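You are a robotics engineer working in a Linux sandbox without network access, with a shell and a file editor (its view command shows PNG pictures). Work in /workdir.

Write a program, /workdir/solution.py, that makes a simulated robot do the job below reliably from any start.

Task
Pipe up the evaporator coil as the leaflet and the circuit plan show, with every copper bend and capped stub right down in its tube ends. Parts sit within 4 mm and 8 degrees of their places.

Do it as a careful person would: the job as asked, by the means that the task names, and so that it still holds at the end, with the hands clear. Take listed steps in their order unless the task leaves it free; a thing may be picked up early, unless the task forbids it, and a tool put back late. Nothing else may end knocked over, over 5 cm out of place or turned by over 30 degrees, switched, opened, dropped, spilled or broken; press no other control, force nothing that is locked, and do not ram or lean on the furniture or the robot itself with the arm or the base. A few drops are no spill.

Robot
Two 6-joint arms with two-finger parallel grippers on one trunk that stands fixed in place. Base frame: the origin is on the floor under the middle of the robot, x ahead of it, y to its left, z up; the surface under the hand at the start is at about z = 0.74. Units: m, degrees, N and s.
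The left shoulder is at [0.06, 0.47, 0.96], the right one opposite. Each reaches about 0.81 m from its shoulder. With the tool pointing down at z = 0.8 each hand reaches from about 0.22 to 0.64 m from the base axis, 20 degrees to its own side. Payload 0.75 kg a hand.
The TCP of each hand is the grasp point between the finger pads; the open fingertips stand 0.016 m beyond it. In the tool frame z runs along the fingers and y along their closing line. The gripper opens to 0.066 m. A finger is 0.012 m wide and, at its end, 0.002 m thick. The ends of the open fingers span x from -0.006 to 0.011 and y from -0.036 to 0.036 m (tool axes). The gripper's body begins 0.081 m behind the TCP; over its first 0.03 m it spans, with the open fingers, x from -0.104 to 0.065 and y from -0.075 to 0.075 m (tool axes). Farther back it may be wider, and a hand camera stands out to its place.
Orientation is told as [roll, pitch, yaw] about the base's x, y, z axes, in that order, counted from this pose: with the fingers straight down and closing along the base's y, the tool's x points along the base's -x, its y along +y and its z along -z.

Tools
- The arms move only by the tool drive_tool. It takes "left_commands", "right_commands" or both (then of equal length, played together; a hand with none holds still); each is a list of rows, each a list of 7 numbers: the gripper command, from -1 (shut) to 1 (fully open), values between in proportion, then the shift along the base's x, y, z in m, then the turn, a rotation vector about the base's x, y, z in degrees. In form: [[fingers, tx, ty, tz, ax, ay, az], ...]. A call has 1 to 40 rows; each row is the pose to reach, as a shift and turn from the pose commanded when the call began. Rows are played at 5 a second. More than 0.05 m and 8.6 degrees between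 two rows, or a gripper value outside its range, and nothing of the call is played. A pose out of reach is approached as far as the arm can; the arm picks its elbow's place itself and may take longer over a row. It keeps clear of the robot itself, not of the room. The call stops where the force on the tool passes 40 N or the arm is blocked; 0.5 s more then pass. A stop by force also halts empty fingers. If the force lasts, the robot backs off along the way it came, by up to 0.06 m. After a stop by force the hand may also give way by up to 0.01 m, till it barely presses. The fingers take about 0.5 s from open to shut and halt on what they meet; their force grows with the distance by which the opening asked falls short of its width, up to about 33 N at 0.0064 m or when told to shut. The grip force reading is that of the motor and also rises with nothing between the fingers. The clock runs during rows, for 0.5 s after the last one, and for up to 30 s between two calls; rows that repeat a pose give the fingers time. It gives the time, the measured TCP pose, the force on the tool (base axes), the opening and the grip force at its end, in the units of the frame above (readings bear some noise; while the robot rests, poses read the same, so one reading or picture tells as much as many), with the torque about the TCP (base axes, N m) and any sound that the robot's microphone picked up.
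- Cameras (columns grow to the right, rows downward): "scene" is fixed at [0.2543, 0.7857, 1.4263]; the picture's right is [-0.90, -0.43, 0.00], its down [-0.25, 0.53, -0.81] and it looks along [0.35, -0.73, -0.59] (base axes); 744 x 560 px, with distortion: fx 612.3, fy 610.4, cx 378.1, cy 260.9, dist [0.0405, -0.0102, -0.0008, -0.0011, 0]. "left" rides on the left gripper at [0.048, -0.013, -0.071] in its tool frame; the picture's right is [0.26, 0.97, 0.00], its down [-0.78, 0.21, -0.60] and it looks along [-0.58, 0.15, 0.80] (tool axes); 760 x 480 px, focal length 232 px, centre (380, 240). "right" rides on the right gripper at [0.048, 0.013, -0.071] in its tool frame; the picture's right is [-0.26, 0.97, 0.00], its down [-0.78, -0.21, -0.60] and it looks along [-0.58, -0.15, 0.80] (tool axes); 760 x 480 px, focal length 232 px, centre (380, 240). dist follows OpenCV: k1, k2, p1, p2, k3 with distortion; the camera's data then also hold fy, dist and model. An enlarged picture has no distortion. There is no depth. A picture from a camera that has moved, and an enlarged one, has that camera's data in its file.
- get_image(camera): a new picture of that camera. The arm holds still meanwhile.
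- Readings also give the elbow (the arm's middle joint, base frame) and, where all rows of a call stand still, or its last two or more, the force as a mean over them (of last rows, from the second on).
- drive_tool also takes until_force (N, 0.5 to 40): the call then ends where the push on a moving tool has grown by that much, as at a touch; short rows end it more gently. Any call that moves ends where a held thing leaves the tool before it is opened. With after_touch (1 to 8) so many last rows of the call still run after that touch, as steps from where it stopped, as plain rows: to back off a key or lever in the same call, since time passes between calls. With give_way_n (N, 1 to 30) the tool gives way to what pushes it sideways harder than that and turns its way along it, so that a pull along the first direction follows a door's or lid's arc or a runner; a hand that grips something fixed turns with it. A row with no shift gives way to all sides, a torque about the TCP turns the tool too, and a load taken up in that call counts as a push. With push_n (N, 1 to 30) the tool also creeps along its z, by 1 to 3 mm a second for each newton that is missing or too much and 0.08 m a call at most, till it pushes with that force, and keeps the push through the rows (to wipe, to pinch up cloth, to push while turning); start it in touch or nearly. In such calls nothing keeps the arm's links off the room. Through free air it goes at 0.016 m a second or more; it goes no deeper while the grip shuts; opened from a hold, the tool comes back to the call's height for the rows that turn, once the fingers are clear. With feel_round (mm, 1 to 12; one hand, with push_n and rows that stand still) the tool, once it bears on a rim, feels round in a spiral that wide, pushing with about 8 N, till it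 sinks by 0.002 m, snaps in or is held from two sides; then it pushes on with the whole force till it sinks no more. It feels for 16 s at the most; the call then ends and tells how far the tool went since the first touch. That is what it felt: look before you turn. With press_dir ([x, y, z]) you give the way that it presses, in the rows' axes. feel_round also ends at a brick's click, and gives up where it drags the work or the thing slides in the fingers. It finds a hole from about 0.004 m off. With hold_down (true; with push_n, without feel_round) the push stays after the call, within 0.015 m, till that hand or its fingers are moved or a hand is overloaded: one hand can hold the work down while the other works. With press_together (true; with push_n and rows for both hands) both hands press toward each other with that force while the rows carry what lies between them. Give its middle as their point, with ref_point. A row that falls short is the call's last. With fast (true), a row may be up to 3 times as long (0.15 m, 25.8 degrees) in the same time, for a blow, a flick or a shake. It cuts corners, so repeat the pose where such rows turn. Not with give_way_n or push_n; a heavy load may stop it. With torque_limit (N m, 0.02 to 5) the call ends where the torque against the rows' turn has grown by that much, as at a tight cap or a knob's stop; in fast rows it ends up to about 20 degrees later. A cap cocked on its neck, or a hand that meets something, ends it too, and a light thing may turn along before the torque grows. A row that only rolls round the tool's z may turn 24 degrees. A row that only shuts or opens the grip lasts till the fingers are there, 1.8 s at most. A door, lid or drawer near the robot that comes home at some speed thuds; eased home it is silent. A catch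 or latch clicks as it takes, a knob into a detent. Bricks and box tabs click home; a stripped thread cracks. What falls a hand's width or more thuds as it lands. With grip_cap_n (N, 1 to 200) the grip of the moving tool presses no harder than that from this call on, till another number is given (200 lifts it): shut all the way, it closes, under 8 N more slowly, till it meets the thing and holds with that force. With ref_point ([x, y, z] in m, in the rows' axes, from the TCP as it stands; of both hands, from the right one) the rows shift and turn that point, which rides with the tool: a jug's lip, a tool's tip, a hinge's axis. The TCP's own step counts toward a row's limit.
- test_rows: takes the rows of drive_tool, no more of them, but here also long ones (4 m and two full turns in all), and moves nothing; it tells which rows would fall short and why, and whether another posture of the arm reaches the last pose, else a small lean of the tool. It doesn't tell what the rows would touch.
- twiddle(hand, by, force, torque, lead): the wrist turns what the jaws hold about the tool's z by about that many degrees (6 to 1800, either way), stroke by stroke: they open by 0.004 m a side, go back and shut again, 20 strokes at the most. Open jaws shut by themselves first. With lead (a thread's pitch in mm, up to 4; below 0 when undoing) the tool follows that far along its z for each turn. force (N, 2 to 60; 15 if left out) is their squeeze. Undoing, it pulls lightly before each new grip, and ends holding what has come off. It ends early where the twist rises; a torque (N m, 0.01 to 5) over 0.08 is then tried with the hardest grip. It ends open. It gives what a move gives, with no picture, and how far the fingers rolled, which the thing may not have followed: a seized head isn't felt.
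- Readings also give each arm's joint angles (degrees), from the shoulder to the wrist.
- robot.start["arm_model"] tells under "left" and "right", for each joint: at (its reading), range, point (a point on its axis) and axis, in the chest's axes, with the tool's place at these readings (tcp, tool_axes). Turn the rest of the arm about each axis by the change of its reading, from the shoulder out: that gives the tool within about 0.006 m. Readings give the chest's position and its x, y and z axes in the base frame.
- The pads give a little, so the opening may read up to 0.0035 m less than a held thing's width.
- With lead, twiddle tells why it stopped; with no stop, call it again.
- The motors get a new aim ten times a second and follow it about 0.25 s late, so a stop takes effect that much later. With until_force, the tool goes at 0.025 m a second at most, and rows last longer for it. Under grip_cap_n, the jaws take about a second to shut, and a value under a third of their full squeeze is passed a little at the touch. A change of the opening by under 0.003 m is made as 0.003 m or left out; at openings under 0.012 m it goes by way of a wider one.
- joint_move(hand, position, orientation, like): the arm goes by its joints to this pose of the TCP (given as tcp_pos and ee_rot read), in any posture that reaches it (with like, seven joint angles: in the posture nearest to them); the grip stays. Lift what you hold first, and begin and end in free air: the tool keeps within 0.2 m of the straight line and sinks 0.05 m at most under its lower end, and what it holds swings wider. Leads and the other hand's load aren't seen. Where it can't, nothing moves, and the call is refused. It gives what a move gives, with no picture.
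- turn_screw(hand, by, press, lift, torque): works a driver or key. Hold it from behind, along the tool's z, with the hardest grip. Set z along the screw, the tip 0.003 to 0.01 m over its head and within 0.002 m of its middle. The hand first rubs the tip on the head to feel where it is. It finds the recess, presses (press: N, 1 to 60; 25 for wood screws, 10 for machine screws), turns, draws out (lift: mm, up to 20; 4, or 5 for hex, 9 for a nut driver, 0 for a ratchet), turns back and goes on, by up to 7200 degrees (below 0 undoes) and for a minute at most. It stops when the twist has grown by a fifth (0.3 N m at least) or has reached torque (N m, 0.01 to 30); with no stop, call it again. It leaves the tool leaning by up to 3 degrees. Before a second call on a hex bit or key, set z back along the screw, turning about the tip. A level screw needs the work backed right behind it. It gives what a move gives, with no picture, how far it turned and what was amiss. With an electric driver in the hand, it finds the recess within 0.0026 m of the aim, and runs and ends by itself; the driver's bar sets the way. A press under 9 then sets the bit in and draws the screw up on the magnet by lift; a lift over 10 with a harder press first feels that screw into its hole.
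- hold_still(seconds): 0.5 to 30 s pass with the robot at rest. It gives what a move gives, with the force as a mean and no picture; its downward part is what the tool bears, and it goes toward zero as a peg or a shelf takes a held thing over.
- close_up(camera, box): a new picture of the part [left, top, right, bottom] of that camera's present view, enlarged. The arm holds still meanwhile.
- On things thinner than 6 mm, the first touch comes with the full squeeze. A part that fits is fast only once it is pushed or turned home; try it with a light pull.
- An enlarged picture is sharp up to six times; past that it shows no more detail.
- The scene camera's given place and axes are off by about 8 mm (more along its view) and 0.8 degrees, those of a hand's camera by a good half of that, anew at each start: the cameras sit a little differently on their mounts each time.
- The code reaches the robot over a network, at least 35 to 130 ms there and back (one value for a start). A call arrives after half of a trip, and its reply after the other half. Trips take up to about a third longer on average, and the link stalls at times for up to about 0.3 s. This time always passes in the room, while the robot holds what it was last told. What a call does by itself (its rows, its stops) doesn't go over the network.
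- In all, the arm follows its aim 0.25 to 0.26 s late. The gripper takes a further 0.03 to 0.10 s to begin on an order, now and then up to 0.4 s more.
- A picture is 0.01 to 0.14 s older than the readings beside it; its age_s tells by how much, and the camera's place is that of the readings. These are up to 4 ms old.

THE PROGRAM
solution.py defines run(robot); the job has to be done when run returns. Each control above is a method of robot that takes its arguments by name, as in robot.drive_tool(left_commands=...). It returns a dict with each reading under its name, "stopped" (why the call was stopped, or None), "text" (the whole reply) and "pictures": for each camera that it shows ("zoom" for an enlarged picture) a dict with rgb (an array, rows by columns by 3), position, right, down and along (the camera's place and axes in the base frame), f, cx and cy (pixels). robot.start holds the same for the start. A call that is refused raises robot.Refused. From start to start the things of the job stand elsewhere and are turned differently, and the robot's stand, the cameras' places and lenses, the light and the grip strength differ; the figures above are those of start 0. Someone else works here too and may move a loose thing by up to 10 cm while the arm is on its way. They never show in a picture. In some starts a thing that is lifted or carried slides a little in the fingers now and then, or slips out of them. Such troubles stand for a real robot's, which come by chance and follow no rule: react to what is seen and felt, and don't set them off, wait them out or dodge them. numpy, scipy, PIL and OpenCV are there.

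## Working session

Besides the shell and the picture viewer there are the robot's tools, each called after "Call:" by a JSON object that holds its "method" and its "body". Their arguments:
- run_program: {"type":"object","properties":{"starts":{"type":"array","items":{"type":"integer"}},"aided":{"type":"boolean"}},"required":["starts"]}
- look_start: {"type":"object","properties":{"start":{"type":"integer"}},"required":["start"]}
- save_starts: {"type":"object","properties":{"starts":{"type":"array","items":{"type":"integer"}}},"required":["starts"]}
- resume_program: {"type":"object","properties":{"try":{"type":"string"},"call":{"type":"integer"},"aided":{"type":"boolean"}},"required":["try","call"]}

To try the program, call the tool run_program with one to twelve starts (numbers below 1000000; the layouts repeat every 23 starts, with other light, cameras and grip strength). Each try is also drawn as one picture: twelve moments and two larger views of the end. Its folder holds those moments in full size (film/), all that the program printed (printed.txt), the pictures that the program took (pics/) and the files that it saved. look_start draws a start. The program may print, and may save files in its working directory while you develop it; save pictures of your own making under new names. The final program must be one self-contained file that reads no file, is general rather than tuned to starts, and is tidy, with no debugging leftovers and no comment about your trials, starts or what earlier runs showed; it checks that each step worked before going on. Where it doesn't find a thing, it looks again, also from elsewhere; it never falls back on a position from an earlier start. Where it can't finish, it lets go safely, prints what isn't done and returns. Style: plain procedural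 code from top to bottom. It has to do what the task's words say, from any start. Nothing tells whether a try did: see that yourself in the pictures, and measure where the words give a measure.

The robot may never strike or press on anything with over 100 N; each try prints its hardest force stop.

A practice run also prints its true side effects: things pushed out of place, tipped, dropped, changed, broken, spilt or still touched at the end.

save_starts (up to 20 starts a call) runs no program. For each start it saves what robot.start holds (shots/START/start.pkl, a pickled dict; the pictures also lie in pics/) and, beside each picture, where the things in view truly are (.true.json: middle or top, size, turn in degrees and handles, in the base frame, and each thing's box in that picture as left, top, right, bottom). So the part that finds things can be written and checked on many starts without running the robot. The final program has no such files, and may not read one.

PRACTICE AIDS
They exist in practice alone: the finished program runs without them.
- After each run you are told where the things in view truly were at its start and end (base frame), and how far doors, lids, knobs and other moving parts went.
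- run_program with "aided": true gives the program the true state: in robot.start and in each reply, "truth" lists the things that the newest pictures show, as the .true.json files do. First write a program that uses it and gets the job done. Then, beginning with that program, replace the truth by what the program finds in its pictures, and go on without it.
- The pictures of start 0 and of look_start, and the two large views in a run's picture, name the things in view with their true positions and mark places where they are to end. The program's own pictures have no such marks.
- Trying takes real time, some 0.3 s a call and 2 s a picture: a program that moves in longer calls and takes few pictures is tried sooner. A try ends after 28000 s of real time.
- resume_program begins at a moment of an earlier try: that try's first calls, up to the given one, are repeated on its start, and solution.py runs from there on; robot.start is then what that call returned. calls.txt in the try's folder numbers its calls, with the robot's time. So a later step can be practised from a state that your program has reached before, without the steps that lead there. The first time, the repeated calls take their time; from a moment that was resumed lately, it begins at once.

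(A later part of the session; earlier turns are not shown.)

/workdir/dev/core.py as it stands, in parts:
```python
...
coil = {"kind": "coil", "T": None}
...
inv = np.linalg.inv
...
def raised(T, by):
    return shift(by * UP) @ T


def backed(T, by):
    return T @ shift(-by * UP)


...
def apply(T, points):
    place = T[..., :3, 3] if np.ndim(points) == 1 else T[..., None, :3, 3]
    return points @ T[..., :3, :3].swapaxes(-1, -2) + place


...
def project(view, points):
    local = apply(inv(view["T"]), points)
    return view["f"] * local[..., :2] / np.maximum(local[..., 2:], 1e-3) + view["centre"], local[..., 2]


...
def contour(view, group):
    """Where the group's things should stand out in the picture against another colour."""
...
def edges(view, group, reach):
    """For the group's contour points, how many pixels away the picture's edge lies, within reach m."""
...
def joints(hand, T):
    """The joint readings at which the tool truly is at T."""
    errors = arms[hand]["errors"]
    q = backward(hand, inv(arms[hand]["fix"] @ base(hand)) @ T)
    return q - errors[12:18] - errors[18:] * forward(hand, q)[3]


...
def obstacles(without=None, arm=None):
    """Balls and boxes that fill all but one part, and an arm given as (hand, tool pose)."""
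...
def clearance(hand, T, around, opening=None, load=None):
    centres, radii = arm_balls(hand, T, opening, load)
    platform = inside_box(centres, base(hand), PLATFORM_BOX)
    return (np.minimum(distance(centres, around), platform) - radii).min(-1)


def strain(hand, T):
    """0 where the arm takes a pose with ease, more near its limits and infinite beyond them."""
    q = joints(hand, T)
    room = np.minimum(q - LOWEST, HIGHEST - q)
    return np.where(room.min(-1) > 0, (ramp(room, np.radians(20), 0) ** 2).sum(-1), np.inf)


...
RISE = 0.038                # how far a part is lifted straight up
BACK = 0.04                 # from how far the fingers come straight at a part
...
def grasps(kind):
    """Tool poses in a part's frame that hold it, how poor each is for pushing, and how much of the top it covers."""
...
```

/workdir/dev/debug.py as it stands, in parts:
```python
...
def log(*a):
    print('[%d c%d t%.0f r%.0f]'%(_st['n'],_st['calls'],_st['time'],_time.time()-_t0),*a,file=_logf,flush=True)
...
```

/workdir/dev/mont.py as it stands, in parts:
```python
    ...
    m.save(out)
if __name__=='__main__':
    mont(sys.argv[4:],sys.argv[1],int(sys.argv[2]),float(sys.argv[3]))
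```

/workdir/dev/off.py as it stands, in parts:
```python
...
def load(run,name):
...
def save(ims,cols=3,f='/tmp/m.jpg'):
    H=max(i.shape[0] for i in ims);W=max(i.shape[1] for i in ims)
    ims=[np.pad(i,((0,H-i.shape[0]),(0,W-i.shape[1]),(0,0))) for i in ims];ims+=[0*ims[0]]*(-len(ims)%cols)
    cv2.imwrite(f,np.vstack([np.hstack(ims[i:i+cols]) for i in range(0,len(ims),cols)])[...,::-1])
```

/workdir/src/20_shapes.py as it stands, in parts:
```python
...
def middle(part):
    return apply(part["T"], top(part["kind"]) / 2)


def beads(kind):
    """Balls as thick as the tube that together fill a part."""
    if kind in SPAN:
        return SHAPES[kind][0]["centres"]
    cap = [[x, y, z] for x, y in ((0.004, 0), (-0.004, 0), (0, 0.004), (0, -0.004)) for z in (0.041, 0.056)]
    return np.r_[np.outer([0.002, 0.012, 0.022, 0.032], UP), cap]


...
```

```bash
cd /workdir && grep -E "FOUND|PICK" /tmp/mock10/log.txt | sed -E 's/ +/ /g' | cut -c1-300 | head -9; cat > /tmp/q.py <<'EOF'
import sys;sys.path.insert(0,'/workdir/dev')
from off import *
v,s=load('/tmp/mock10','0')
p=[p for p in parts if p['kind']=='short' and not p.get('ends')][0];print(p['T'],apply(inv(coil['T']),p['T'][:3,3]))
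P=p['T']@grasps('short')[0]
for T in(P,raised(P,RISE),backed(P,BACK)): print(np.isfinite(strain('left',T)).sum())
q=np.degrees(joints('left',P));ok=(q[:,2]>20)&(P[:,2,2]<0)&(q[:,1]<70);print(ok.sum())
c=clearance('left',P[ok],obstacles(p),.0247);k=np.argsort(-c)[:25];print(np.c_[q[ok][k],c[k]*1e3,np.degrees(np.arccos(-P[ok][k][:,2,2])),grasps('short')[1][ok][k]].round(1))
ok=np.isfinite(strain('left',P));c=clearance('left',P[ok],obstacles(p),.0247);print(np.sort(c)[-5:]*1e3)
for t in json.load(open('/workdir/shots/10/pics/000_scene.true.json'))['things']: print(t['name'],t['centre'])
EOF
python3 /tmp/q.py; grep -E "MEAS|SETB|PICK" /tmp/mock8/log.txt | grep -B8 SETB | sed -E 's/ +/ /g' | cut -c1-150
```

```text
[0 c51 t135 r10] FOUND 14 missing [] [('short', [741.0, 184.0, 748.0], 0), ('short', [693.0, 197.0, 748.0], 0), ('short', [645.0, 211.0, 749.0], 0), ('short', [596.0, 224.0, 749.0], 0), ('short', [548.0, 238.0, 749.0], 0), ('red', [524.0, 304.0, 741.0], 0), ('red', [404.0, 65.0, 741.0], 0), ('long',
[0 c51 t135 r11] PICK short [548. 238. 749.] [(0, 1), (0, 2)] 4.9 left [24. 2. 39.] [-0.42 -0.69 -0.59] [-0.6 0.7 -0.4] cpu 0.9
[1 c89 t194 r15] PICK short [ 452. -429. 751.] [(0, 5), (0, 6)] 0.1 right [-3. 0. 53.] [ 0.13 -0.08 -0.99] [ 0. -1. 0.08] cpu 1.0
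[2 c126 t256 r18] PICK short [598. 227. 746.] [(2, 1), (2, 2)] 0.8 left [13. 1. 49.] [-0.44 -0.29 -0.85] [-0.11 0.96 -0.27] cpu 0.4
[3 c177 t329 r23] PICK short [646. 212. 747.] [(0, 4), (1, 4)] 10.3 left [20. 1. 43.] [-0.53 -0.5 -0.68] [ 0.44 -0.85 0.29] cpu 2.2
[4 c235 t437 r31] PICK short [694. 199. 748.] [(0, 3), (1, 3)] 10.9 left [24. 2. 40.] [-0.25 -0.63 -0.74] [-0.59 0.7 -0.4 ] cpu 1.8
[5 c289 t524 r36] PICK short [742. 186. 748.] [(0, 0), (1, 0)] inf None cpu 0.1
[5 c289 t524 r37] PICK short [ 503. -435. 747.] [(0, 0), (1, 0)] 2.8 right [-9. -1. 52.] [ 0.69 0.38 -0.62] [-0.16 0.91 0.38] cpu 0.6
[6 c329 t598 r41] PICK short [742. 186. 748.] [(1, 5), (2, 5)] inf None cpu 0.1
[[ 0.27 -0.96  0.    0.74]
 [ 0.96  0.27  0.    0.19]
 [-0.   -0.    1.    0.75]
 [ 0.    0.    0.    1.  ]] [ 0.16  0.34 -0.12]
0
126
411
299
[[ -21.    69.    35.    -9.3   29.3  -81.3   25.    47.8    6.4]
 [ -21.5   68.9   35.2   -8.4   29.2   97.6   24.7   47.8    6.4]
 [ -17.3   69.2   38.3  -41.3   27.7  -48.8   24.4   54.3    6.7]
 [ -26.5   68.3   38.5   34.    27.  -123.7   24.3   51.8    6.6]
 [ -17.8   68.5   39.5  -41.4   27.   131.1   23.7   54.3    6.7]
 [ -20.    68.7   36.2  -10.9   28.6  -95.5   23.6   47.8    6.4]
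 [ -16.4   69.3   38.8  -42.9   27.9  -64.2   23.5   54.3    6.5]
 [ -23.7   64.4   50.3   19.9    8.3   70.4   23.5   57.9    7. ]
 [ -23.1   64.4   50.5   16.8    8.  -106.3   23.1   57.9    7. ]
 [ -22.4   69.4   34.7   -7.1   29.   113.7   23.1   47.8    6.9]
 [ -21.9   69.9   33.5   -7.8   29.8  -65.5   22.8   47.8    6.9]
 [ -20.6   68.9   35.4   -9.9   29.1   83.2   22.7   47.8    6.4]
 [ -25.6   67.8   40.2   34.1   25.6 -141.9   22.7   51.8    7.1]
 [ -18.8   68.8   39.6  -40.8   26.2  150.9   22.3   54.3    7.5]
 [ -16.9   68.8   39.2  -42.2   27.6  114.9   22.2   54.3    6.5]
 [ -27.4   69.5   36.4   34.2   28.3 -106.5   22.1   51.8    6.8]
 [ -26.1   68.7   38.1   33.5   26.9   38.5   22.1   51.8    7.1]
 [ -18.2   69.7   37.5  -39.9   27.3  -29.9   22.1   54.3    7.5]
 [ -22.7   64.4   50.6   14.9    7.7   56.7   21.5   57.9    7.2]
 [ -24.    65.    49.4   21.1    8.7  -91.4   21.4   57.9    7.4]
 [ -22.2   64.3   51.3   12.3    7.1 -120.4   21.    57.9    7.2]
 [ -24.6   65.    49.7   24.7    8.6   84.8   20.5   57.9    7.4]
 [ -15.6   69.8   38.9  -44.4   28.   -78.9   19.7   54.3    6.9]
 [ -19.3   68.9   36.9  -12.4   27.8 -111.    19.6   47.8    7.1]
 [ -30.3   69.9   41.4   69.    27.8 -140.6   18.8   61.4    7.1]]
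[]
short return bend [0.556, 0.234, 0.776]
short return bend [0.605, 0.221, 0.776]
short return bend [0.653, 0.207, 0.776]
short return bend [0.701, 0.194, 0.776]
short return bend [0.749, 0.18, 0.776]
red inlet stub [0.532, 0.302, 0.771]
red inlet stub [0.41, 0.061, 0.771]
short return bend [0.457, -0.433, 0.776]
short return bend [0.506, -0.438, 0.776]
short return bend [0.556, -0.444, 0.776]
long crossover bend [0.606, -0.449, 0.782]
long crossover bend [0.655, -0.455, 0.782]
blue outlet stub [0.39, -0.297, 0.771]
blue outlet stub [0.402, -0.559, 0.771]
blue buffer capacitor [0.538, 0.883, 0.768]
drilled bend block [0.531, -0.441, 0.75]
[9 c467 t808 r55] PICK long [ 704. -387. 751.] [(1, 6), (0, 7)] 0.6 right [-3. 1. 63.] [ 0.07 -0.31 -0.95] [ 0. -0.95 0.31] cpu 0.4
[9 c484 t847 r57] MEAS 204 0.97 off 1.4 z 38.2 tilt 1.1 grip [-2.8 0.6 63.5] cpu 0.3
[9 c488 t850 r57] MEAS 175 0.99 off 1.3 z 17.2 tilt 0.9 grip [-3.3 0.6 63.4] cpu 0.3
[9 c493 t854 r57] MEAS 127 0.99 off 0.3 z 1.6 tilt 0.3 grip [-3.2 0.6 63.5] cpu 0.3
[9 c500 t862 r58] MEAS 127 0.99 off 0.3 z 1.7 tilt 0.3 grip [-3.1 0.6 63.5] cpu 0.3
[9 c507 t870 r58] MEAS 128 0.99 off 0.3 z 1.7 tilt 0.3 grip [-3.1 0.6 63.5] cpu 0.3
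[9 c514 t878 r58] MEAS 128 0.98 off 0.3 z 1.7 tilt 0.3 grip [-3.1 0.6 63.5] cpu 0.3
[9 c518 t882 r59] MEAS 163 0.99 off 0.2 z 1.3 tilt 1.4 grip [-3.1 0.6 63.5] cpu 0.3
[9 c518 t882 r59] SETBACK in install the part isn't right down yet
[9 c518 t882 r59] PICK long [ 599. -243. 854.] [(1, 6), (0, 7)] 0.1 right [ 3. 0. 63.] [-0.08 -0.16 -0.98] [-0. 0.99 -0.16] cpu 0.9
[9 c537 t920 r61] MEAS 114 0.97 off 0.1 z 1.3 tilt 0.8 grip [ 2.2 0.7 64.6] cpu 0.3
[9 c544 t928 r61] MEAS 112 0.97 off 0.4 z 1.4 tilt 0.4 grip [ 2.5 0.8 64.6] cpu 0.3
[9 c551 t936 r62] MEAS 113 0.98 off 0.4 z 1.4 tilt 0.4 grip [ 2.5 0.7 64.6] cpu 0.3
[9 c555 t940 r62] MEAS 161 0.98 off 0.2 z 1.4 tilt 0.9 grip [ 2.5 0.7 64.6] cpu 0.3
[9 c555 t940 r62] SETBACK in install the part isn't right down yet
```

Call:
{"method": "run_program", "body": {"starts": [0,1,5,9], "aided": true}}

```text
start 0: the program ran to its end; ended at 1389 s after 770 calls; force stops 2, the hardest at 40 N; side effects: none; picture: runs/012_start0/film.png
truly, at the start (base frame, m): short return bend middle [0.483, 0.272, 0.776], turned -84.0 degrees; short return bend middle [0.533, 0.277, 0.776], turned -84.0 degrees; short return bend middle [0.583, 0.282, 0.776], turned -84.0 degrees; short return bend middle [0.633, 0.287, 0.776], turned -84.0 degrees; short return bend middle [0.682, 0.293, 0.776], turned -84.0 degrees; red inlet stub middle [0.364, 0.354, 0.771], turned 62.0 degrees; red inlet stub middle [0.324, 0.131, 0.771], turned -39.0 degrees; short return bend middle [0.462, -0.356, 0.776], turned -90.0 degrees; short return bend middle [0.512, -0.356, 0.776], turned -90.0 degrees; short return bend middle [0.562, -0.356, 0.776], turned -90.0 degrees; long crossover bend middle [0.612, -0.356, 0.782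], turned -90.0 degrees; long crossover bend middle [0.662, -0.357, 0.782], turned -90.0 degrees; blue outlet stub middle [0.333, -0.183, 0.771], turned 46.0 degrees; blue outlet stub middle [0.481, -0.45, 0.771], turned -138.0 degrees; drilled bend block middle [0.558, 0.28, 0.75], turned -84.0 degrees
truly, at the end (base frame, m): short return bend middle [0.606, 0.072, 0.881], turned -91.0 degrees; short return bend middle [0.507, 0.073, 0.883], turned -91.0 degrees; short return bend middle [0.579, -0.052, 0.882], turned -1.0 degrees; short return bend middle [0.58, -0.003, 0.881], turned 180.0 degrees; short return bend middle [0.583, 0.147, 0.881], turned 0.0 degrees; red inlet stub middle [0.508, 0.148, 0.884], turned -178.0 degrees; red inlet stub middle [0.505, -0.052, 0.884], turned 62.0 degrees; short return bend middle [0.603, -0.128, 0.881], turned 89.0 degrees; short return bend middle [0.528, -0.103, 0.881], turned -2.0 degrees; short return bend middle [0.527, -0.201, 0.882], turned 179.0 degrees; long crossover bend middle [0.53, 0.023, 0.887], turned -136.0 degrees; long crossover bend middle [0.577, -0.178, 0.887], turned -46.0 degrees; blue outlet stub middle [0.558, 0.098, 0.884], turned 103.0 degrees; blue outlet stub middle [0.503, -0.151, 0.884], turned 57.0 degrees; drilled bend block middle [0.537, -0.356, 0.75], turned -90.0 degrees; drilled bend block middle [0.56, 0.28, 0.75], turned -84.0 degrees
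Trying again: the part has slid too far in the fingers.
Trying again: the part has slid too far in the fingers.
Trying again: the part came out of its tube ends.
Trying again: the left arm was stopped: stopped in row 5 (left hand): the force on the tool passed its limit at 40 N (the readings are from after the stop); the commanded pose is now the measured one.
Trying again: the left arm was stopped: stopped in row 5 (left hand): the force on the tool passed its limit at 40 N (the readings are from after the stop); the commanded pose is now the measured one.
Trying again: the part isn't right down yet.

start 1: the program ran to its end; ended at 1690 s after 904 calls; force stops 0; side effects: none; picture: runs/012_start1/film.png
truly, at the start (base frame, m): short return bend middle [0.551, 0.235, 0.776], turned -86.0 degrees; short return bend middle [0.601, 0.239, 0.776], turned -86.0 degrees; short return bend middle [0.651, 0.243, 0.776], turned -86.0 degrees; short return bend middle [0.7, 0.246, 0.776], turned -86.0 degrees; short return bend middle [0.75, 0.25, 0.776], turned -86.0 degrees; red inlet stub middle [0.381, 0.327, 0.771], turned -135.0 degrees; red inlet stub middle [0.324, 0.073, 0.771], turned 68.0 degrees; short return bend middle [0.492, -0.42, 0.776], turned -107.0 degrees; short return bend middle [0.54, -0.434, 0.776], turned -107.0 degrees; short return bend middle [0.588, -0.448, 0.776], turned -107.0 degrees; long crossover bend middle [0.636, -0.463, 0.782], turned -107.0 degrees; long crossover bend middle [0.684, -0.477, 0.782], turned -107.0 degrees; blue outlet stub middle [0.361, -0.195, 0.771], turned -95.0 degrees; blue outlet stub middle [0.418, -0.395, 0.771], turned -148.0 degrees; drilled bend block middle [0.626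, 0.241, 0.75], turned -86.0 degrees
truly, at the end (base frame, m): short return bend middle [0.646, 0.024, 0.883], turned -90.0 degrees; short return bend middle [0.544, 0.026, 0.882], turned -90.0 degrees; short return bend middle [0.618, -0.101, 0.882], turned 179.0 degrees; short return bend middle [0.619, -0.051, 0.882], turned -180.0 degrees; short return bend middle [0.621, 0.1, 0.882], turned -1.0 degrees; red inlet stub middle [0.547, 0.1, 0.884], turned 127.0 degrees; red inlet stub middle [0.545, -0.099, 0.884], turned 68.0 degrees; short return bend middle [0.642, -0.176, 0.882], turned 89.0 degrees; short return bend middle [0.569, -0.15, 0.881], turned -1.0 degrees; short return bend middle [0.567, -0.25, 0.884], turned -1.0 degrees; long crossover bend middle [0.57, -0.025, 0.888], turned -135.0 degrees; long crossover bend middle [0.617, -0.226, 0.887], turned -46.0 degrees; blue outlet stub middle [0.596, 0.049, 0.884], turned 34.0 degrees; blue outlet stub middle [0.545, -0.2, 0.884], turned 55.0 degrees; drilled bend block middle [0.564, -0.441, 0.75], turned -107.0 degrees
Trying again: the part has slid too far in the fingers.
Trying again: the part has slid too far in the fingers.
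Trying again: the part has slid too far in the fingers.
Trying again: the part can't be made out.
Trying again: the part can't be made out.
Trying again: the part can't be made out.
Trying again: the part can't be made out.
Trying again: the part missed its tube ends.

start 5: the program ran to its end; ended at 1668 s after 784 calls; force stops 0; side effects: none; picture: runs/012_start5/film.png
truly, at the start (base frame, m): short return bend middle [0.469, 0.444, 0.776], turned -63.0 degrees; short return bend middle [0.513, 0.468, 0.776], turned -63.0 degrees; short return bend middle [0.558, 0.491, 0.776], turned -63.0 degrees; short return bend middle [0.602, 0.514, 0.776], turned -63.0 degrees; short return bend middle [0.646, 0.537, 0.776], turned -63.0 degrees; red inlet stub middle [0.335, 0.313, 0.771], turned -74.0 degrees; red inlet stub middle [0.301, 0.381, 0.771], turned 142.0 degrees; short return bend middle [0.497, -0.198, 0.776], turned -80.0 degrees; short return bend middle [0.547, -0.19, 0.776], turned -80.0 degrees; short return bend middle [0.596, -0.181, 0.776], turned -80.0 degrees; long crossover bend middle [0.645, -0.173, 0.782], turned -80.0 degrees; long crossover bend middle [0.694, -0.164, 0.782], turned -80.0 degrees; blue outlet stub middle [0.417, -0.201, 0.771], turned -90.0 degrees; blue outlet stub middle [0.543, -0.327, 0.771], turned -74.0 degrees; drilled bend block middle [0.571, -0.185, 0.75], turned -80.0 degrees
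truly, at the end (base frame, m): short return bend middle [0.579, 0.23, 0.883], turned 97.0 degrees; short return bend middle [0.48, 0.217, 0.882], turned -83.0 degrees; short return bend middle [0.571, 0.103, 0.884], turned 8.0 degrees; short return bend middle [0.564, 0.153, 0.882], turned 7.0 degrees; short return bend middle [0.545, 0.302, 0.883], turned -173.0 degrees; red inlet stub middle [0.497, 0.093, 0.884], turned 6.0 degrees; red inlet stub middle [0.471, 0.291, 0.884], turned 143.0 degrees; short return bend middle [0.605, 0.033, 0.883], turned -82.0 degrees; short return bend middle [0.528, 0.047, 0.882], turned -172.0 degrees; short return bend middle [0.541, -0.053, 0.881], turned 8.0 degrees; long crossover bend middle [0.511, 0.171, 0.887], turned 52.0 degrees; long crossover bend middle [0.587, -0.021, 0.888], turned -38.0 degrees; blue outlet stub middle [0.527, 0.248, 0.884], turned -146.0 degrees; blue outlet stub middle [0.51, -0.005, 0.884], turned 28.0 degrees; drilled bend block middle [0.538, 0.48, 0.75], turned -62.0 degrees
Trying again: the part has slid too far in the fingers.
Trying again: a part isn't where it was.
Trying again: a part isn't where it was.
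Trying again: a part isn't where it was.
Trying again: a part isn't where it was.
Trying again: a part isn't where it was.
Trying again: a part isn't where it was.
Trying again: a part isn't where it was.
Trying again: a part isn't where it was.

start 9: the program ran to its end; ended at 729 s after 385 calls; force stops 0; side effects: none; picture: runs/012_start9/film.png
truly, at the start (base frame, m): short return bend middle [0.569, 0.221, 0.776], turned -85.0 degrees; short return bend middle [0.619, 0.225, 0.776], turned -85.0 degrees; short return bend middle [0.669, 0.23, 0.776], turned -85.0 degrees; short return bend middle [0.718, 0.235, 0.776], turned -85.0 degrees; short return bend middle [0.768, 0.24, 0.776], turned -85.0 degrees; red inlet stub middle [0.432, 0.353, 0.771], turned -126.0 degrees; red inlet stub middle [0.445, 0.27, 0.771], turned -154.0 degrees; short return bend middle [0.487, -0.432, 0.776], turned -94.0 degrees; short return bend middle [0.537, -0.435, 0.776], turned -94.0 degrees; short return bend middle [0.587, -0.438, 0.776], turned -94.0 degrees; long crossover bend middle [0.637, -0.441, 0.782], turned -94.0 degrees; long crossover bend middle [0.686, -0.445, 0.782], turned -94.0 degrees; blue outlet stub middle [0.286, -0.383, 0.771], turned -25.0 degrees; blue outlet stub middle [0.233, -0.411, 0.771], turned -76.0 degrees; drilled bend block middle [0.562, -0.436, 0.75], turned -94.0 degrees; blue buffer capacitor middle [0.597, 0.928, 0.768], turned -99.0 degrees
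truly, at the end (base frame, m): short return bend middle [0.628, 0.003, 0.881], turned -98.0 degrees; short return bend middle [0.53, 0.018, 0.881], turned -99.0 degrees; short return bend middle [0.585, -0.117, 0.883], turned 172.0 degrees; short return bend middle [0.593, -0.067, 0.881], turned 172.0 degrees; short return bend middle [0.772, 0.239, 0.776], turned -85.0 degrees; red inlet stub middle [0.432, 0.353, 0.771], turned -126.0 degrees; red inlet stub middle [0.445, 0.27, 0.771], turned -154.0 degrees; short return bend middle [0.599, -0.195, 0.881], turned 82.0 degrees; short return bend middle [0.615, 0.08, 0.882], turned -9.0 degrees; short return bend middle [0.528, -0.159, 0.881], turned -9.0 degrees; blue outlet stub middle [0.286, -0.383, 0.771], turned -25.0 degrees; blue outlet stub middle [0.233, -0.411, 0.771], turned -76.0 degrees; drilled bend block middle [0.561, -0.438, 0.75], turned -94.0 degrees; drilled bend block middle [0.648, 0.228, 0.75], turned -85.0 degrees; circuit plan middle [0.85, -0.359, 0.983], turned -99.0 degrees; coil leaflet middle [0.914, 0.085, 0.983], turned -100.0 degrees
Trying again: no short part can be taken.
Trying again: no short part can be taken.
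Trying again: no short part can be taken.
Trying again: no short part can be taken.
Trying again: no short part can be taken.
Trying again: no short part can be taken.
Trying again: no short part can be taken.
Trying again: no short part can be taken.
Trying again: no short part can be taken.
Giving up: no short part can be taken.
Not done: the short part in the tube ends [(1, 7), (2, 7)].
Not done: the long part in the tube ends [(1, 2), (2, 3)].
Not done: the long part in the tube ends [(1, 6), (0, 7)].
Not done: the blue part in the tube ends [(1, 1)].
Not done: the blue part in the tube ends [(2, 6)].
Not done: the red part in the tube ends [(2, 4)].
Not done: the red part in the tube ends [(2, 0)].
```

```bash
cd /workdir; du -sh runs/012*; cat > dev/lg.sh <<'EOF'
#!/bin/bash
# lg.sh run pattern [width] [from to]
for d in /workdir/runs/$1; do echo "== $(basename $d)"; grep -E "$2" $d/log.txt | awk -v a=${4:-0} -v b=${5:-99999} '{c=substr($2,2)+0; if(c>=a&&c<=b)print}' | sed -E 's/^\[[0-9]+ //; s/ t[0-9]+ r[0-9]+\]//; s/ +/ /g; s/\[ /[/g; s/ \]/]/g; s/ cpu [0-9.]+//; s/\. / /g; s/\.\]/]/g; s/,//g' | cut -c1-${3:-150}; done
EOF
tail -qn1 runs/012*/log.txt; dev/lg.sh "012*" "DONE|SETBACK in install|TEXT" 200; dev/lg.sh 012_start0 "MEAS|PICK|SETBACK in inst"
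```

```text
162M	runs/012_start0
189M	runs/012_start1
182M	runs/012_start5
87M	runs/012_start9
[14 c770 t1389 r2461] end
[14 c904 t1690 r2932] end
[14 c784 t1668 r2668] end
[7 c385 t729 r1270] end
== 012_start0
c68 SETBACK in install the part has slid too far in the fingers
c93 SETBACK in install the part has slid too far in the fingers
c135 DONE 1 short z -2.0 tilt 0.6 TRUE d [-9 -9 2] tilt 0 foot 0.853
c172 DONE 2 short z -2.1 tilt 1.8 TRUE d [-10 -9 1] tilt 1 foot 0.853
c205 SETBACK in install the part came out of its tube ends
c209 SETBACK in install the left arm was stopped: stopped in row 5 (left hand): the force on the tool passed its limit at 40 N (the readings are from after the stop); the commanded pose is now the mea
c211 SETBACK in install the left arm was stopped: stopped in row 5 (left hand): the force on the tool passed its limit at 40 N (the readings are from after the stop); the commanded pose is now the mea
c240 DONE 3 short z 0.3 tilt 1.5 TRUE d [-8 -8 2] tilt 1 foot 0.854
c286 DONE 4 short z -1.9 tilt 2.9 TRUE d [-10 -9 2] tilt 3 foot 0.853
c324 DONE 5 short z -2.3 tilt 0.4 TRUE d [-10 -9 2] tilt 0 foot 0.853
c379 DONE 6 short z -1.8 tilt 0.7 TRUE d [-8 -9 1] tilt 0 foot 0.853
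c420 DONE 7 short z -2.5 tilt 0.7 TRUE d [-11 -9 2] tilt 1 foot 0.853
c463 DONE 8 short z -2.5 tilt 0.8 TRUE d [-11 -8 3] tilt 2 foot 0.853
c500 DONE 9 long z -1.5 tilt 1.5 TRUE d [-9 -9 2] tilt 2 foot 0.853
c544 DONE 10 long z -2.1 tilt 1.4 TRUE d [-11 -8 2] tilt 1 foot 0.853
c595 DONE 11 blue z 0.3 tilt 3.9 TRUE d [-9 -9 -0] tilt 4 foot 0.852
c659 SETBACK in install the part isn't right down yet
c684 DONE 12 blue z -0.1 tilt 0.4 TRUE d [-11 -7 0] tilt 1 foot 0.853
c725 DONE 13 red z 1.0 tilt 3.2 TRUE d [-10 -8 -1] tilt 3 foot 0.853
c766 DONE 14 red z 0.5 tilt 1.1 TRUE d [-9 -9 -1] tilt 1 foot 0.853
== 012_start1
c71 SETBACK in install the part has slid too far in the fingers
c116 DONE 1 short z -0.2 tilt 1.1 TRUE d [3 -6 2] tilt 1 foot 0.855
c159 DONE 2 short z -1.4 tilt 3.5 TRUE d [4 -6 2] tilt 4 foot 0.853
c199 DONE 3 short z -2.2 tilt 2.2 TRUE d [4 -5 3] tilt 3 foot 0.853
c260 DONE 4 short z -0.9 tilt 2.1 TRUE d [3 -5 2] tilt 2 foot 0.853
c313 DONE 5 short z -1.7 tilt 0.9 TRUE d [3 -6 2] tilt 1 foot 0.853
c331 SETBACK in install the part has slid too far in the fingers
c398 DONE 6 short z -1.6 tilt 1.7 TRUE d [3 -6 2] tilt 2 foot 0.853
c439 DONE 7 short z -1.9 tilt 1.1 TRUE d [4 -5 1] tilt 1 foot 0.853
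c478 DONE 8 short z 0.3 tilt 1.5 TRUE d [4 -5 2] tilt 1 foot 0.856
c514 DONE 9 long z -0.2 tilt 0.6 TRUE d [4 -6 1] tilt 1 foot 0.855
c531 SETBACK in install the part has slid too far in the fingers
c594 DONE 10 long z -2.0 tilt 1.9 TRUE d [4 -5 2] tilt 2 foot 0.853
c630 SETBACK in install the part can't be made out
c639 SETBACK in install the part can't be made out
c648 SETBACK in install the part can't be made out
c680 SETBACK in install the part can't be made out
c709 SETBACK in install the part missed its tube ends
c770 DONE 11 blue z 1.1 tilt 1.3 TRUE d [3 -6 -1] tilt 1 foot 0.853
c819 DONE 12 blue z 1.0 tilt 3.4 TRUE d [4 -5 -1] tilt 4 foot 0.853
c863 DONE 13 red z 0.8 tilt 1.0 TRUE d [4 -5 -1] tilt 1 foot 0.853
c900 DONE 14 red z 0.8 tilt 2.0 TRUE d [3 -6 -1] tilt 2 foot 0.853
== 012_start5
c92 DONE 1 short z -0.7 tilt 1.3 TRUE d [-11 19 2] tilt 2 foot 0.854
c133 DONE 2 short z 0.5 tilt 1.9 TRUE d [-11 20 2] tilt 3 foot 0.853
c170 DONE 3 short z -0.9 tilt 1.6 TRUE d [-10 19 2] tilt 1 foot 0.854
c215 DONE 4 short z 0.5 tilt 0.8 TRUE d [-10 19 2] tilt 1 foot 0.856
c259 DONE 5 short z -1.5 tilt 1.1 TRUE d [-11 19 2] tilt 1 foot 0.854
c297 DONE 6 short z -0.1 tilt 2.4 TRUE d [-11 19 2] tilt 2 foot 0.854
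c339 DONE 7 short z -1.8 tilt 0.9 TRUE d [-10 20 2] tilt 1 foot 0.853
c374 DONE 8 short z -2.2 tilt 1.8 TRUE d [-10 19 2] tilt 2 foot 0.853
c433 DONE 9 long z -1.5 tilt 1.4 TRUE d [-11 19 2] tilt 1 foot 0.854
c450 SETBACK in install the part has slid too far in the fingers
c502 DONE 10 long z -1.0 tilt 0.8 TRUE d [-11 19 2] tilt 1 foot 0.854
c506 SETBACK in install a part isn't where it was
c517 SETBACK in install a part isn't where it was
c530 SETBACK in install a part isn't where it was
c541 SETBACK in install a part isn't where it was
c552 SETBACK in install a part isn't where it was
c563 SETBACK in install a part isn't where it was
c575 SETBACK in install a part isn't where it was
c586 SETBACK in install a part isn't where it was
c658 DONE 11 blue z 0.9 tilt 0.9 TRUE d [-11 19 -1] tilt 1 foot 0.853
c702 DONE 12 blue z 1.0 tilt 2.4 TRUE d [-11 19 -1] tilt 2 foot 0.853
c739 DONE 13 red z 1.1 tilt 0.6 TRUE d [-10 19 -1] tilt 0 foot 0.853
c780 DONE 14 red z 1.3 tilt 1.0 TRUE d [-11 19 -1] tilt 1 foot 0.853
== 012_start9
c98 DONE 1 short z -1.9 tilt 0.4 TRUE d [9 2 1] tilt 1 foot 0.853
c141 DONE 2 short z -1.8 tilt 0.3 TRUE d [11 2 1] tilt 0 foot 0.853
c176 DONE 3 short z -1.9 tilt 0.6 TRUE d [10 1 1] tilt 0 foot 0.853
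c235 DONE 4 short z -0.6 tilt 0.4 TRUE d [10 2 2] tilt 0 foot 0.854
c291 DONE 5 short z -2.0 tilt 0.2 TRUE d [10 2 1] tilt 0 foot 0.853
c345 DONE 6 short z -1.9 tilt 0.6 TRUE d [9 1 2] tilt 1 foot 0.853
c385 DONE 7 short z -2.4 tilt 0.1 TRUE d [10 2 2] tilt 1 foot 0.853
c385 SETBACK in install no short part can be taken
c385 SETBACK in install no short part can be taken
c385 SETBACK in install no short part can be taken
c385 SETBACK in install no short part can be taken
c385 SETBACK in install no short part can be taken
c385 SETBACK in install no short part can be taken
c385 SETBACK in install no short part can be taken
c385 SETBACK in install no short part can be taken
c385 SETBACK in install no short part can be taken
c385 SETBACK in install no short part can be taken
== 012_start0
c52 PICK short [490 279 746] [(0 1) (0 2)] 0.9 left [13 0 49] [-0.64 -0.18 -0.75] [-0.07 0.98 -0.18]
c68 MEAS 131 0.85 off 3.8 z 41.3 tilt 7.1 grip [13.3 -1.3 44.1] TRUE d [-9 -10 1] tilt 2 foot 0.895
c68 SETBACK in install the part has slid too far in the fingers
c76 MEAS 130 0.77 off 300.8 z 15.4 tilt 36.0 grip [11.7 -0.2 44.9] TRUE d [-9 -7 1] tilt 36 foot 0.85
c79 MEAS 121 0.75 off 300.4 z 15.5 tilt 36.0 grip [11.6 -0.3 44.8] TRUE d [-9 -7 1] tilt 36 foot 0.85
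c82 MEAS 115 0.75 off 300.3 z 16.2 tilt 36.1 grip [12 -0.4 44.5] TRUE d [-9 -7 1] tilt 36 foot 0.85
c93 MEAS 168 0.80 off 7.6 z 37.5 tilt 2.6 grip [-22.8 -0 35.4] TRUE d [-9 -9 -0] tilt 3 foot 0.889
c93 SETBACK in install the part has slid too far in the fingers
c100 MEAS 108 0.82 off 277.6 z 124.3 tilt 44.8 grip [-22 0.1 35.1] TRUE d [-9 -7 -1] tilt 45 foot 0.972
c103 MEAS 103 0.82 off 277.4 z 124.4 tilt 44.2 grip [-21.8 -0.3 35] TRUE d [-9 -7 -1] tilt 45 foot 0.972
c106 MEAS 94 0.80 off 277.8 z 124.3 tilt 44.7 grip [-22.3 0.3 35.3] TRUE d [-9 -8 -1] tilt 45 foot 0.972
c117 MEAS 131 0.83 off 2.6 z 36.7 tilt 3.7 grip [14.7 -0.2 46.9] TRUE d [-9 -10 -0] tilt 3 foot 0.889
c121 MEAS 105 0.90 off 0.7 z 15.2 tilt 1.1 grip [14.5 0.3 48.9] TRUE d [-9 -9 2] tilt 1 foot 0.87
c126 MEAS 81 0.95 off 0.7 z 4.6 tilt 0.9 grip [14.6 0.5 49.2] TRUE d [-9 -10 3] tilt 0 foot 0.86
c131 MEAS 64 0.91 off 1.0 z -2.4 tilt 2.2 grip [12.9 0.2 47.5] TRUE d [-9 -9 2] tilt 0 foot 0.853
c135 MEAS 90 0.87 off 0.4 z -2.2 tilt 0.6 grip [12.9 0.2 47.5] TRUE d [-9 -9 2] tilt 0 foot 0.853
c135 PICK short [473 -347 748] [(0 5) (0 6)] 0.5 right [8 -0 52] [-0.48 0.17 -0.86] [-0.07 -0.98 -0.16]
c154 MEAS 168 0.87 off 6.3 z 40.8 tilt 5.1 grip [8.3 0.4 48.5] TRUE d [-10 -9 -0] tilt 5 foot 0.891
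c158 MEAS 121 0.92 off 1.2 z 16.5 tilt 1.3 grip [8.4 -0.1 50.4] TRUE d [-11 -9 2] tilt 1 foot 0.872
c163 MEAS 85 0.99 off 0.1 z 5.9 tilt 0.2 grip [8.3 -0.2 50.4] TRUE d [-11 -9 2] tilt 0 foot 0.861
c168 MEAS 70 0.96 off 1.0 z -2.1 tilt 2.0 grip [7 0.1 47.7] TRUE d [-10 -9 1] tilt 1 foot 0.853
c172 MEAS 109 0.96 off 0.9 z -2.1 tilt 1.8 grip [7 0.1 47.7] TRUE d [-10 -9 1] tilt 1 foot 0.853
c172 PICK short [539 284 747] [(2 1) (2 2)] 0.1 left [3 0 52] [-0.2 -0.12 -0.97] [-0 0.99 -0.12]
c189 MEAS 127 0.89 off 3.9 z 33.3 tilt 4.2 grip [4.2 -0.4 52.9] TRUE d [-10 -8 2] tilt 2 foot 0.887
c193 MEAS 106 0.91 off 1.4 z 19.1 tilt 2.0 grip [4.5 0.1 52.5] TRUE d [-9 -8 1] tilt 4 foot 0.873
c198 MEAS 83 0.91 off 1.2 z 6.1 tilt 1.2 grip [4.3 -0.1 52.3] TRUE d [-9 -9 1] tilt 1 foot 0.861
c205 MEAS 86 0.80 off 5.5 z -2.0 tilt 5.9 grip [3.1 -0.7 46.1] TRUE d [-7 -9 2] tilt 1 foot 0.853
c205 SETBACK in install the part came out of its tube ends
c209 SETBACK in install the left arm was stopped: stopped in row 5 (left hand): the force on the tool passed its limit at 40 N (the readings are from 
c211 SETBACK in install the left arm was stopped: stopped in row 5 (left hand): the force on the tool passed its limit at 40 N (the readings are from 
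c217 MEAS 119 0.87 off 10.5 z 36.0 tilt 12.3 grip [8 0.2 47.5] TRUE d [-9 -9 0] tilt 12 foot 0.884
c221 MEAS 93 0.92 off 2.6 z 12.1 tilt 1.9 grip [8.8 -0.1 49.2] TRUE d [-9 -9 1] tilt 1 foot 0.866
c225 MEAS 91 0.91 off 1.1 z 13.9 tilt 0.4 grip [9 -0.2 49.8] TRUE d [-8 -8 1] tilt 2 foot 0.868
c230 MEAS 81 0.93 off 0.7 z 7.4 tilt 0.6 grip [8.7 0 49] TRUE d [-9 -8 1] tilt 2 foot 0.861
c236 MEAS 61 0.82 off 0.4 z -0.1 tilt 0.8 grip [7.5 0.4 46] TRUE d [-9 -9 1] tilt 1 foot 0.854
c240 MEAS 102 0.94 off 0.6 z -0.4 tilt 1.5 grip [7.5 0.4 46] TRUE d [-8 -8 2] tilt 1 foot 0.854
c240 PICK short [589 291 746] [(0 4) (1 4)] 2.7 left [13 -0 48] [-0.8 0.27 -0.54] [0.12 0.95 0.29]
c261 MEAS 141 0.84 off 4.1 z 39.4 tilt 3.2 grip [13 0.3 46.2] TRUE d [-9 -9 1] tilt 3 foot 0.892
c265 MEAS 102 0.90 off 1.3 z 16.8 tilt 0.4 grip [13.3 -0.2 47.2] TRUE d [-10 -10 2] tilt 0 foot 0.872
c270 MEAS 84 0.92 off 0.6 z 6.1 tilt 0.4 grip [13.1 -0.3 47.2] TRUE d [-10 -9 2] tilt 0 foot 0.861
c277 MEAS 63 0.85 off 0.5 z -1.3 tilt 5.0 grip [11.5 0.6 41.3] TRUE d [-10 -10 2] tilt 6 foot 0.853
c282 MEAS 56 0.93 off 0.6 z -2.0 tilt 2.2 grip [11.6 0.6 40.7] TRUE d [-10 -9 2] tilt 3 foot 0.853
c286 MEAS 101 0.93 off 0.4 z -2.1 tilt 2.9 grip [11.6 0.6 40.7] TRUE d [-10 -9 2] tilt 3 foot 0.853
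c286 PICK short [639 296 747] [(0 3) (1 3)] 2.0 left [2 2 54] [0.44 -0.47 -0.76] [-0 0.85 -0.53]
c305 MEAS 150 0.86 off 3.3 z 39.5 tilt 3.3 grip [1.9 2.7 52.9] TRUE d [-10 -9 -0] tilt 3 foot 0.891
c309 MEAS 123 0.95 off 0.1 z 15.1 tilt 0.6 grip [1.7 3 54.6] TRUE d [-10 -9 2] tilt 1 foot 0.87
c314 MEAS 91 0.98 off 0.5 z 4.6 tilt 0.2 grip [1.9 3.1 54.9] TRUE d [-10 -9 3] tilt 0 foot 0.86
c320 MEAS 77 0.96 off 0.9 z -2.6 tilt 1.4 grip [2.8 2.6 54] TRUE d [-10 -9 2] tilt 0 foot 0.853
c324 MEAS 102 0.98 off 0.1 z -2.4 tilt 0.4 grip [2.8 2.6 54] TRUE d [-10 -9 2] tilt 0 foot 0.853
c324 PICK short [689 303 746] [(0 0) (1 0)] 1.0 left [13 1 49] [-0.44 -0.29 -0.85] [-0.11 0.96 -0.27]
c344 MEAS 144 0.95 off 5.7 z 39.1 tilt 7.5 grip [13 0.9 48.8] TRUE d [-8 -11 2] tilt 4 foot 0.893
c348 MEAS 125 0.87 off 2.7 z 17.1 tilt 2.0 grip [13.3 0.6 48.4] TRUE d [-8 -10 1] tilt 3 foot 0.871
c352 MEAS 124 0.91 off 0.3 z 17.0 tilt 0.4 grip [13.3 0.6 48.5] TRUE d [-8 -10 1] tilt 1 foot 0.872
c357 MEAS 91 0.91 off 0.7 z 6.4 tilt 1.1 grip [13.7 0.6 48.1] TRUE d [-8 -9 2] tilt 1 foot 0.861
c363 MEAS 80 0.89 off 1.5 z 0.8 tilt 3.3 grip [11.3 -0.1 44.8] TRUE d [-8 -10 2] tilt 1 foot 0.856
c369 MEAS 73 0.88 off 1.7 z -1.5 tilt 4.0 grip [13.4 0 42.8] TRUE d [-8 -10 2] tilt 2 foot 0.853
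c375 MEAS 69 0.93 off 0.9 z -2.4 tilt 0.9 grip [12.3 -0.4 41.4] TRUE d [-8 -10 2] tilt 0 foot 0.853
c379 MEAS 108 0.95 off 0.4 z -2.0 tilt 0.7 grip [12.3 -0.4 41.4] TRUE d [-8 -9 1] tilt 0 foot 0.853
c379 PICK short [524 -349 746] [(1 5) (2 5)] 0.1 right [3 0 52] [-0.2 -0.12 -0.97] [-0 0.99 -0.12]
c396 MEAS 91 0.89 off 2.8 z 41.5 tilt 2.1 grip [3.8 0.2 50] TRUE d [-10 -8 2] tilt 4 foot 0.895
c400 MEAS 83 0.89 off 2.2 z 18.2 tilt 2.0 grip [4.1 -0.2 49.4] TRUE d [-11 -9 2] tilt 3 foot 0.873
c404 MEAS 79 0.91 off 1.1 z 16.1 tilt 0.1 grip [4.3 -0.2 49.3] TRUE d [-10 -8 2] tilt 1 foot 0.871
c409 MEAS 69 0.93 off 0.7 z 5.6 tilt 0.7 grip [4.4 -0.2 49.2] TRUE d [-11 -8 2] tilt 0 foot 0.861
c416 MEAS 57 0.97 off 1.2 z -2.4 tilt 0.4 grip [4.1 -0.5 44.3] TRUE d [-11 -8 2] tilt 1 foot 0.853
c420 MEAS 100 0.98 off 0.5 z -2.6 tilt 0.7 grip [4.1 -0.5 44.3] TRUE d [-11 -9 2] tilt 1 foot 0.853
c420 PICK short [573 -348 746] [(1 7) (2 7)] 0.0 right [3 0 53] [0 0 -1] [0 1 0]
c437 MEAS 152 0.89 off 2.0 z 40.0 tilt 3.1 grip [3.2 -1 51.4] TRUE d [-12 -7 1] tilt 1 foot 0.894
c441 MEAS 112 0.88 off 2.6 z 16.8 tilt 2.3 grip [3.8 -0.2 51.8] TRUE d [-12 -8 3] tilt 2 foot 0.872
c445 MEAS 102 0.88 off 1.6 z 16.6 tilt 1.4 grip [3.7 -0.7 51.5] TRUE d [-12 -8 2] tilt 1 foot 0.872
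c449 MEAS 114 0.90 off 1.5 z 19.6 tilt 1.6 grip [3.7 -1 51] TRUE d [-12 -7 2] tilt 2 foot 0.874
c454 MEAS 75 0.95 off 0.8 z 5.8 tilt 3.0 grip [4.2 -0.2 51.7] TRUE d [-11 -8 3] tilt 3 foot 0.861
c459 MEAS 58 0.91 off 1.4 z -2.8 tilt 3.0 grip [2.6 -0.1 49.6] TRUE d [-11 -8 3] tilt 2 foot 0.853
c463 MEAS 88 0.92 off 0.2 z -2.5 tilt 0.8 grip [2.6 -0.1 49.6] TRUE d [-11 -8 3] tilt 2 foot 0.853
c463 PICK long [623 -348 746] [(1 2) (2 3)] 0.6 right [-12 0 62] [0.6 -0.02 -0.8] [0.01 1 -0.02]
c482 MEAS 153 0.81 off 4.3 z 38.5 tilt 2.2 grip [-13.7 0 59.7] TRUE d [-10 -8 2] tilt 3 foot 0.891
c486 MEAS 131 0.96 off 1.5 z 17.4 tilt 0.9 grip [-13.2 -0.2 59.6] TRUE d [-9 -9 2] tilt 1 foot 0.871
c491 MEAS 102 0.98 off 0.5 z 6.4 tilt 0.8 grip [-13.2 0 59.4] TRUE d [-9 -8 2] tilt 1 foot 0.861
c496 MEAS 96 0.96 off 1.3 z -1.4 tilt 2.8 grip [-10.9 -0.1 57.2] TRUE d [-9 -9 2] tilt 2 foot 0.853
c500 MEAS 130 0.98 off 0.4 z -1.7 tilt 1.5 grip [-10.9 -0.1 57.2] TRUE d [-9 -9 2] tilt 2 foot 0.853
c500 PICK long [673 -346 746] [(1 6) (0 7)] 0.3 right [-3 1 63] [-0.03 -0.25 -0.97] [0 -0.97 0.25]
c518 MEAS 157 0.90 off 2.2 z 38.0 tilt 5.0 grip [-5.5 1.2 62.4] TRUE d [-11 -8 1] tilt 4 foot 0.89
c522 MEAS 133 0.91 off 1.7 z 17.4 tilt 1.5 grip [-5.9 1 63.1] TRUE d [-11 -9 3] tilt 2 foot 0.872
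c526 MEAS 130 0.96 off 2.9 z 11.8 tilt 0.9 grip [-5.2 1 63.3] TRUE d [-11 -9 2] tilt 1 foot 0.867
c530 MEAS 133 0.92 off 0.8 z 16.5 tilt 0.4 grip [-5.4 1 63.4] TRUE d [-11 -8 3] tilt 1 foot 0.872
c535 MEAS 107 0.93 off 0.8 z 5.3 tilt 0.9 grip [-5.5 1 63.2] TRUE d [-11 -9 3] tilt 0 foot 0.861
c540 MEAS 86 0.92 off 0.7 z -2.6 tilt 1.9 grip [-5.3 0.2 60.1] TRUE d [-11 -8 3] tilt 1 foot 0.853
c544 MEAS 153 0.93 off 0.3 z -2.2 tilt 1.4 grip [-5.3 0.2 60.1] TRUE d [-11 -8 2] tilt 1 foot 0.853
c544 PICK blue [345 -176 740] [(1 1)] 1.6 left [0 -1 54] [0.35 -0.58 -0.73] [0.86 0.51 -0]
c561 MEAS 59 0.56 off 1.5 z 37.8 tilt 1.8 grip [1.8 -1.1 53.1] TRUE d [-9 -8 -1] tilt 1 foot 0.89
c565 MEAS 54 0.53 off 0.6 z 18.6 tilt 1.1 grip [2.2 -1.6 51.9] TRUE d [-8 -9 -2] tilt 1 foot 0.869
c570 MEAS 53 0.57 off 0.4 z 10.4 tilt 1.4 grip [1.7 -1.4 51.9] TRUE d [-8 -9 -2] tilt 2 foot 0.861
c577 MEAS 43 0.52 off 0.4 z 2.8 tilt 4.0 grip [2.4 -0.7 51] TRUE d [-8 -9 -3] tilt 4 foot 0.852
c584 MEAS 35 0.56 off 1.0 z 2.9 tilt 2.7 grip [2.3 -0.2 49.7] TRUE d [-9 -8 -3] tilt 3 foot 0.853
c591 MEAS 32 0.55 off 1.0 z 3.1 tilt 2.6 grip [2 0.2 49.3] TRUE d [-9 -9 -3] tilt 4 foot 0.852
c595 MEAS 102 0.77 off 0.1 z 0.3 tilt 3.9 grip [2 0.2 49.3] TRUE d [-9 -9 -0] tilt 4 foot 0.852
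c595 PICK blue [494 -442 740] [(2 6)] 0.5 right [2 -2 52] [-0.05 0.05 -1] [0.68 0.74 -0]
c613 MEAS 83 0.84 off 0.7 z 37.6 tilt 0.4 grip [3.2 -2.8 52.5] TRUE d [-11 -8 -1] tilt 0 foot 0.89
c617 MEAS 76 0.85 off 2.1 z 17.3 tilt 2.2 grip [3 -2.6 52.9] TRUE d [-10 -8 -0] tilt 1 foot 0.87
c621 MEAS 77 0.84 off 2.4 z 16.3 tilt 2.3 grip [2.7 -2.5 53.3] TRUE d [-11 -7 -0] tilt 2 foot 0.869
c625 MEAS 75 0.79 off 2.7 z 14.6 tilt 2.1 grip [2.9 -3.1 53.1] TRUE d [-12 -6 -1] tilt 4 foot 0.866
c629 MEAS 77 0.82 off 1.4 z 19.4 tilt 2.3 grip [2.7 -2.5 53.7] TRUE d [-12 -6 1] tilt 6 foot 0.871
c634 MEAS 66 0.80 off 2.5 z 11.2 tilt 1.0 grip [2.7 -2.8 53.8] TRUE d [-12 -5 1] tilt 9 foot 0.863
c641 MEAS 55 0.76 off 3.0 z 9.7 tilt 23.7 grip [5.6 -7 45.6] TRUE d [-14 -4 1] tilt 32 foot 0.859
c648 MEAS 50 0.89 off 2.1 z 4.6 tilt 8.2 grip [5.5 -5.5 43] TRUE d [-11 -7 -2] tilt 11 foot 0.854
c655 MEAS 39 0.87 off 0.8 z 1.1 tilt 4.5 grip [5.9 -5.2 42.6] TRUE d [-11 -8 -1] tilt 6 foot 0.852
c659 MEAS 59 0.91 off 0.3 z 1.1 tilt 5.2 grip [5.9 -5.2 42.6] TRUE d [-11 -7 -1] tilt 6 foot 0.852
c659 SETBACK in install the part isn't right down yet
c659 PICK blue [513 -144 854] [(2 6)] 0.5 right [-3 -0 52] [-0.13 -0.02 -0.99] [0.17 -0.98 -0]
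c680 MEAS 35 0.83 off 0.2 z 0.3 tilt 0.4 grip [-3.4 -0.4 50.7] TRUE d [-11 -8 -0] tilt 1 foot 0.853
c684 MEAS 100 0.86 off 0.4 z -0.1 tilt 0.4 grip [-3.4 -0.4 50.7] TRUE d [-11 -7 0] tilt 1 foot 0.853
c684 PICK red [333 137 740] [(2 4)] 0.8 left [-1 -1 53] [-0.56 -0.3 -0.78] [0.47 -0.88 -0]
c701 MEAS 106 0.77 off 2.9 z 39.9 tilt 1.0 grip [-0.1 -0.6 52.3] TRUE d [-10 -8 0] tilt 1 foot 0.893
c705 MEAS 92 0.76 off 2.0 z 15.8 tilt 0.6 grip [-0.5 -0.7 51.8] TRUE d [-10 -7 -1] tilt 1 foot 0.868
c709 MEAS 95 0.75 off 0.8 z 17.2 tilt 0.6 grip [-0.4 -0.5 51.7] TRUE d [-10 -8 -0] tilt 1 foot 0.869
c714 MEAS 76 0.72 off 0.2 z 9.3 tilt 1.2 grip [-0.2 -0.5 51.4] TRUE d [-10 -8 -0] tilt 1 foot 0.861
c721 MEAS 57 0.62 off 0.5 z 1.4 tilt 3.5 grip [0.6 -0.3 50.7] TRUE d [-10 -7 -1] tilt 3 foot 0.853
c725 MEAS 109 0.82 off 0.4 z 1.0 tilt 3.2 grip [0.6 -0.3 50.7] TRUE d [-10 -8 -1] tilt 3 foot 0.853
c725 PICK red [371 361 740] [(2 0)] 0.5 left [2 -2 52] [-0.05 0.05 -1] [0.68 0.74 -0]
c742 MEAS 89 0.83 off 1.5 z 37.6 tilt 0.4 grip [2.3 -2 50.5] TRUE d [-8 -8 -1] tilt 1 foot 0.889
c746 MEAS 73 0.80 off 3.0 z 13.3 tilt 3.6 grip [2.8 -2.7 49.5] TRUE d [-9 -8 -1] tilt 1 foot 0.865
c750 MEAS 72 0.85 off 0.9 z 16.9 tilt 0.3 grip [2.9 -2.4 49.4] TRUE d [-9 -9 -1] tilt 3 foot 0.868
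c755 MEAS 71 0.89 off 0.8 z 10.4 tilt 0.5 grip [2.9 -2.6 49.1] TRUE d [-8 -9 -1] tilt 2 foot 0.862
c762 MEAS 70 0.90 off 1.3 z 1.4 tilt 1.2 grip [3.1 -2.9 48.1] TRUE d [-9 -9 -1] tilt 1 foot 0.853
c766 MEAS 108 0.92 off 0.4 z 0.5 tilt 1.1 grip [3.1 -2.9 48.1] TRUE d [-9 -9 -1] tilt 1 foot 0.853
```

```bash
cd /workdir && cat > dev/show.py <<'EOF'
"""show.py cols RUN:CALL ... : overlays of the fitted part in the views of those snapshots"""
import sys;sys.path.insert(0,'/workdir/dev')
from off import *
def tile(v,group,S=400):
    u=np.vstack([project(v,apply(t['T'],beads(t['kind'])))[0] for t in group if t['kind']!='block']);d=project(v,middle(group[-1]))[1]
    c=(u.min(0)+u.max(0))/2;h=(u.max(0)-u.min(0)).max()/2+.02*v['f']/d;k=S/2/h
    im=cv2.warpAffine(v['image'].clip(0,255).astype(np.uint8),np.array([[k,0,S/2-k*c[0]],[0,k,S/2-k*c[1]]]),(S,S),flags=cv2.INTER_CUBIC)
    P=lambda u:tuple(np.round((u-c)*k+S/2).astype(int))
    for u in contour(v,group)['pixels']: cv2.circle(im,P(u),2,(255,0,255),-1)
    f,_=edges(v,group,.001)
    for u in f['pixels']+f['normal']*f['offset'][:,None]: cv2.circle(im,P(u),1,(0,255,0),-1)
    return im
if __name__=='__main__':
    ims=[]
    for a in sys.argv[2:]:
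        r,c=a.split(':');views,s=load(r,'%04d'%int(c))
        for v in views: im=tile(v,s['group']);cv2.putText(im,a+' '+v['camera'],(3,14),0,.5,(255,255,0),1);ims.append(im)
    save(ims,int(sys.argv[1]))
EOF
python3 dev/show.py 4 012_start0:68 012_start0:205 012_start0:629 012_start0:634 012_start0:577 012_start0:344 012_start1:630 012_start5:506 012_start5:517
```

```text
(no output)
```

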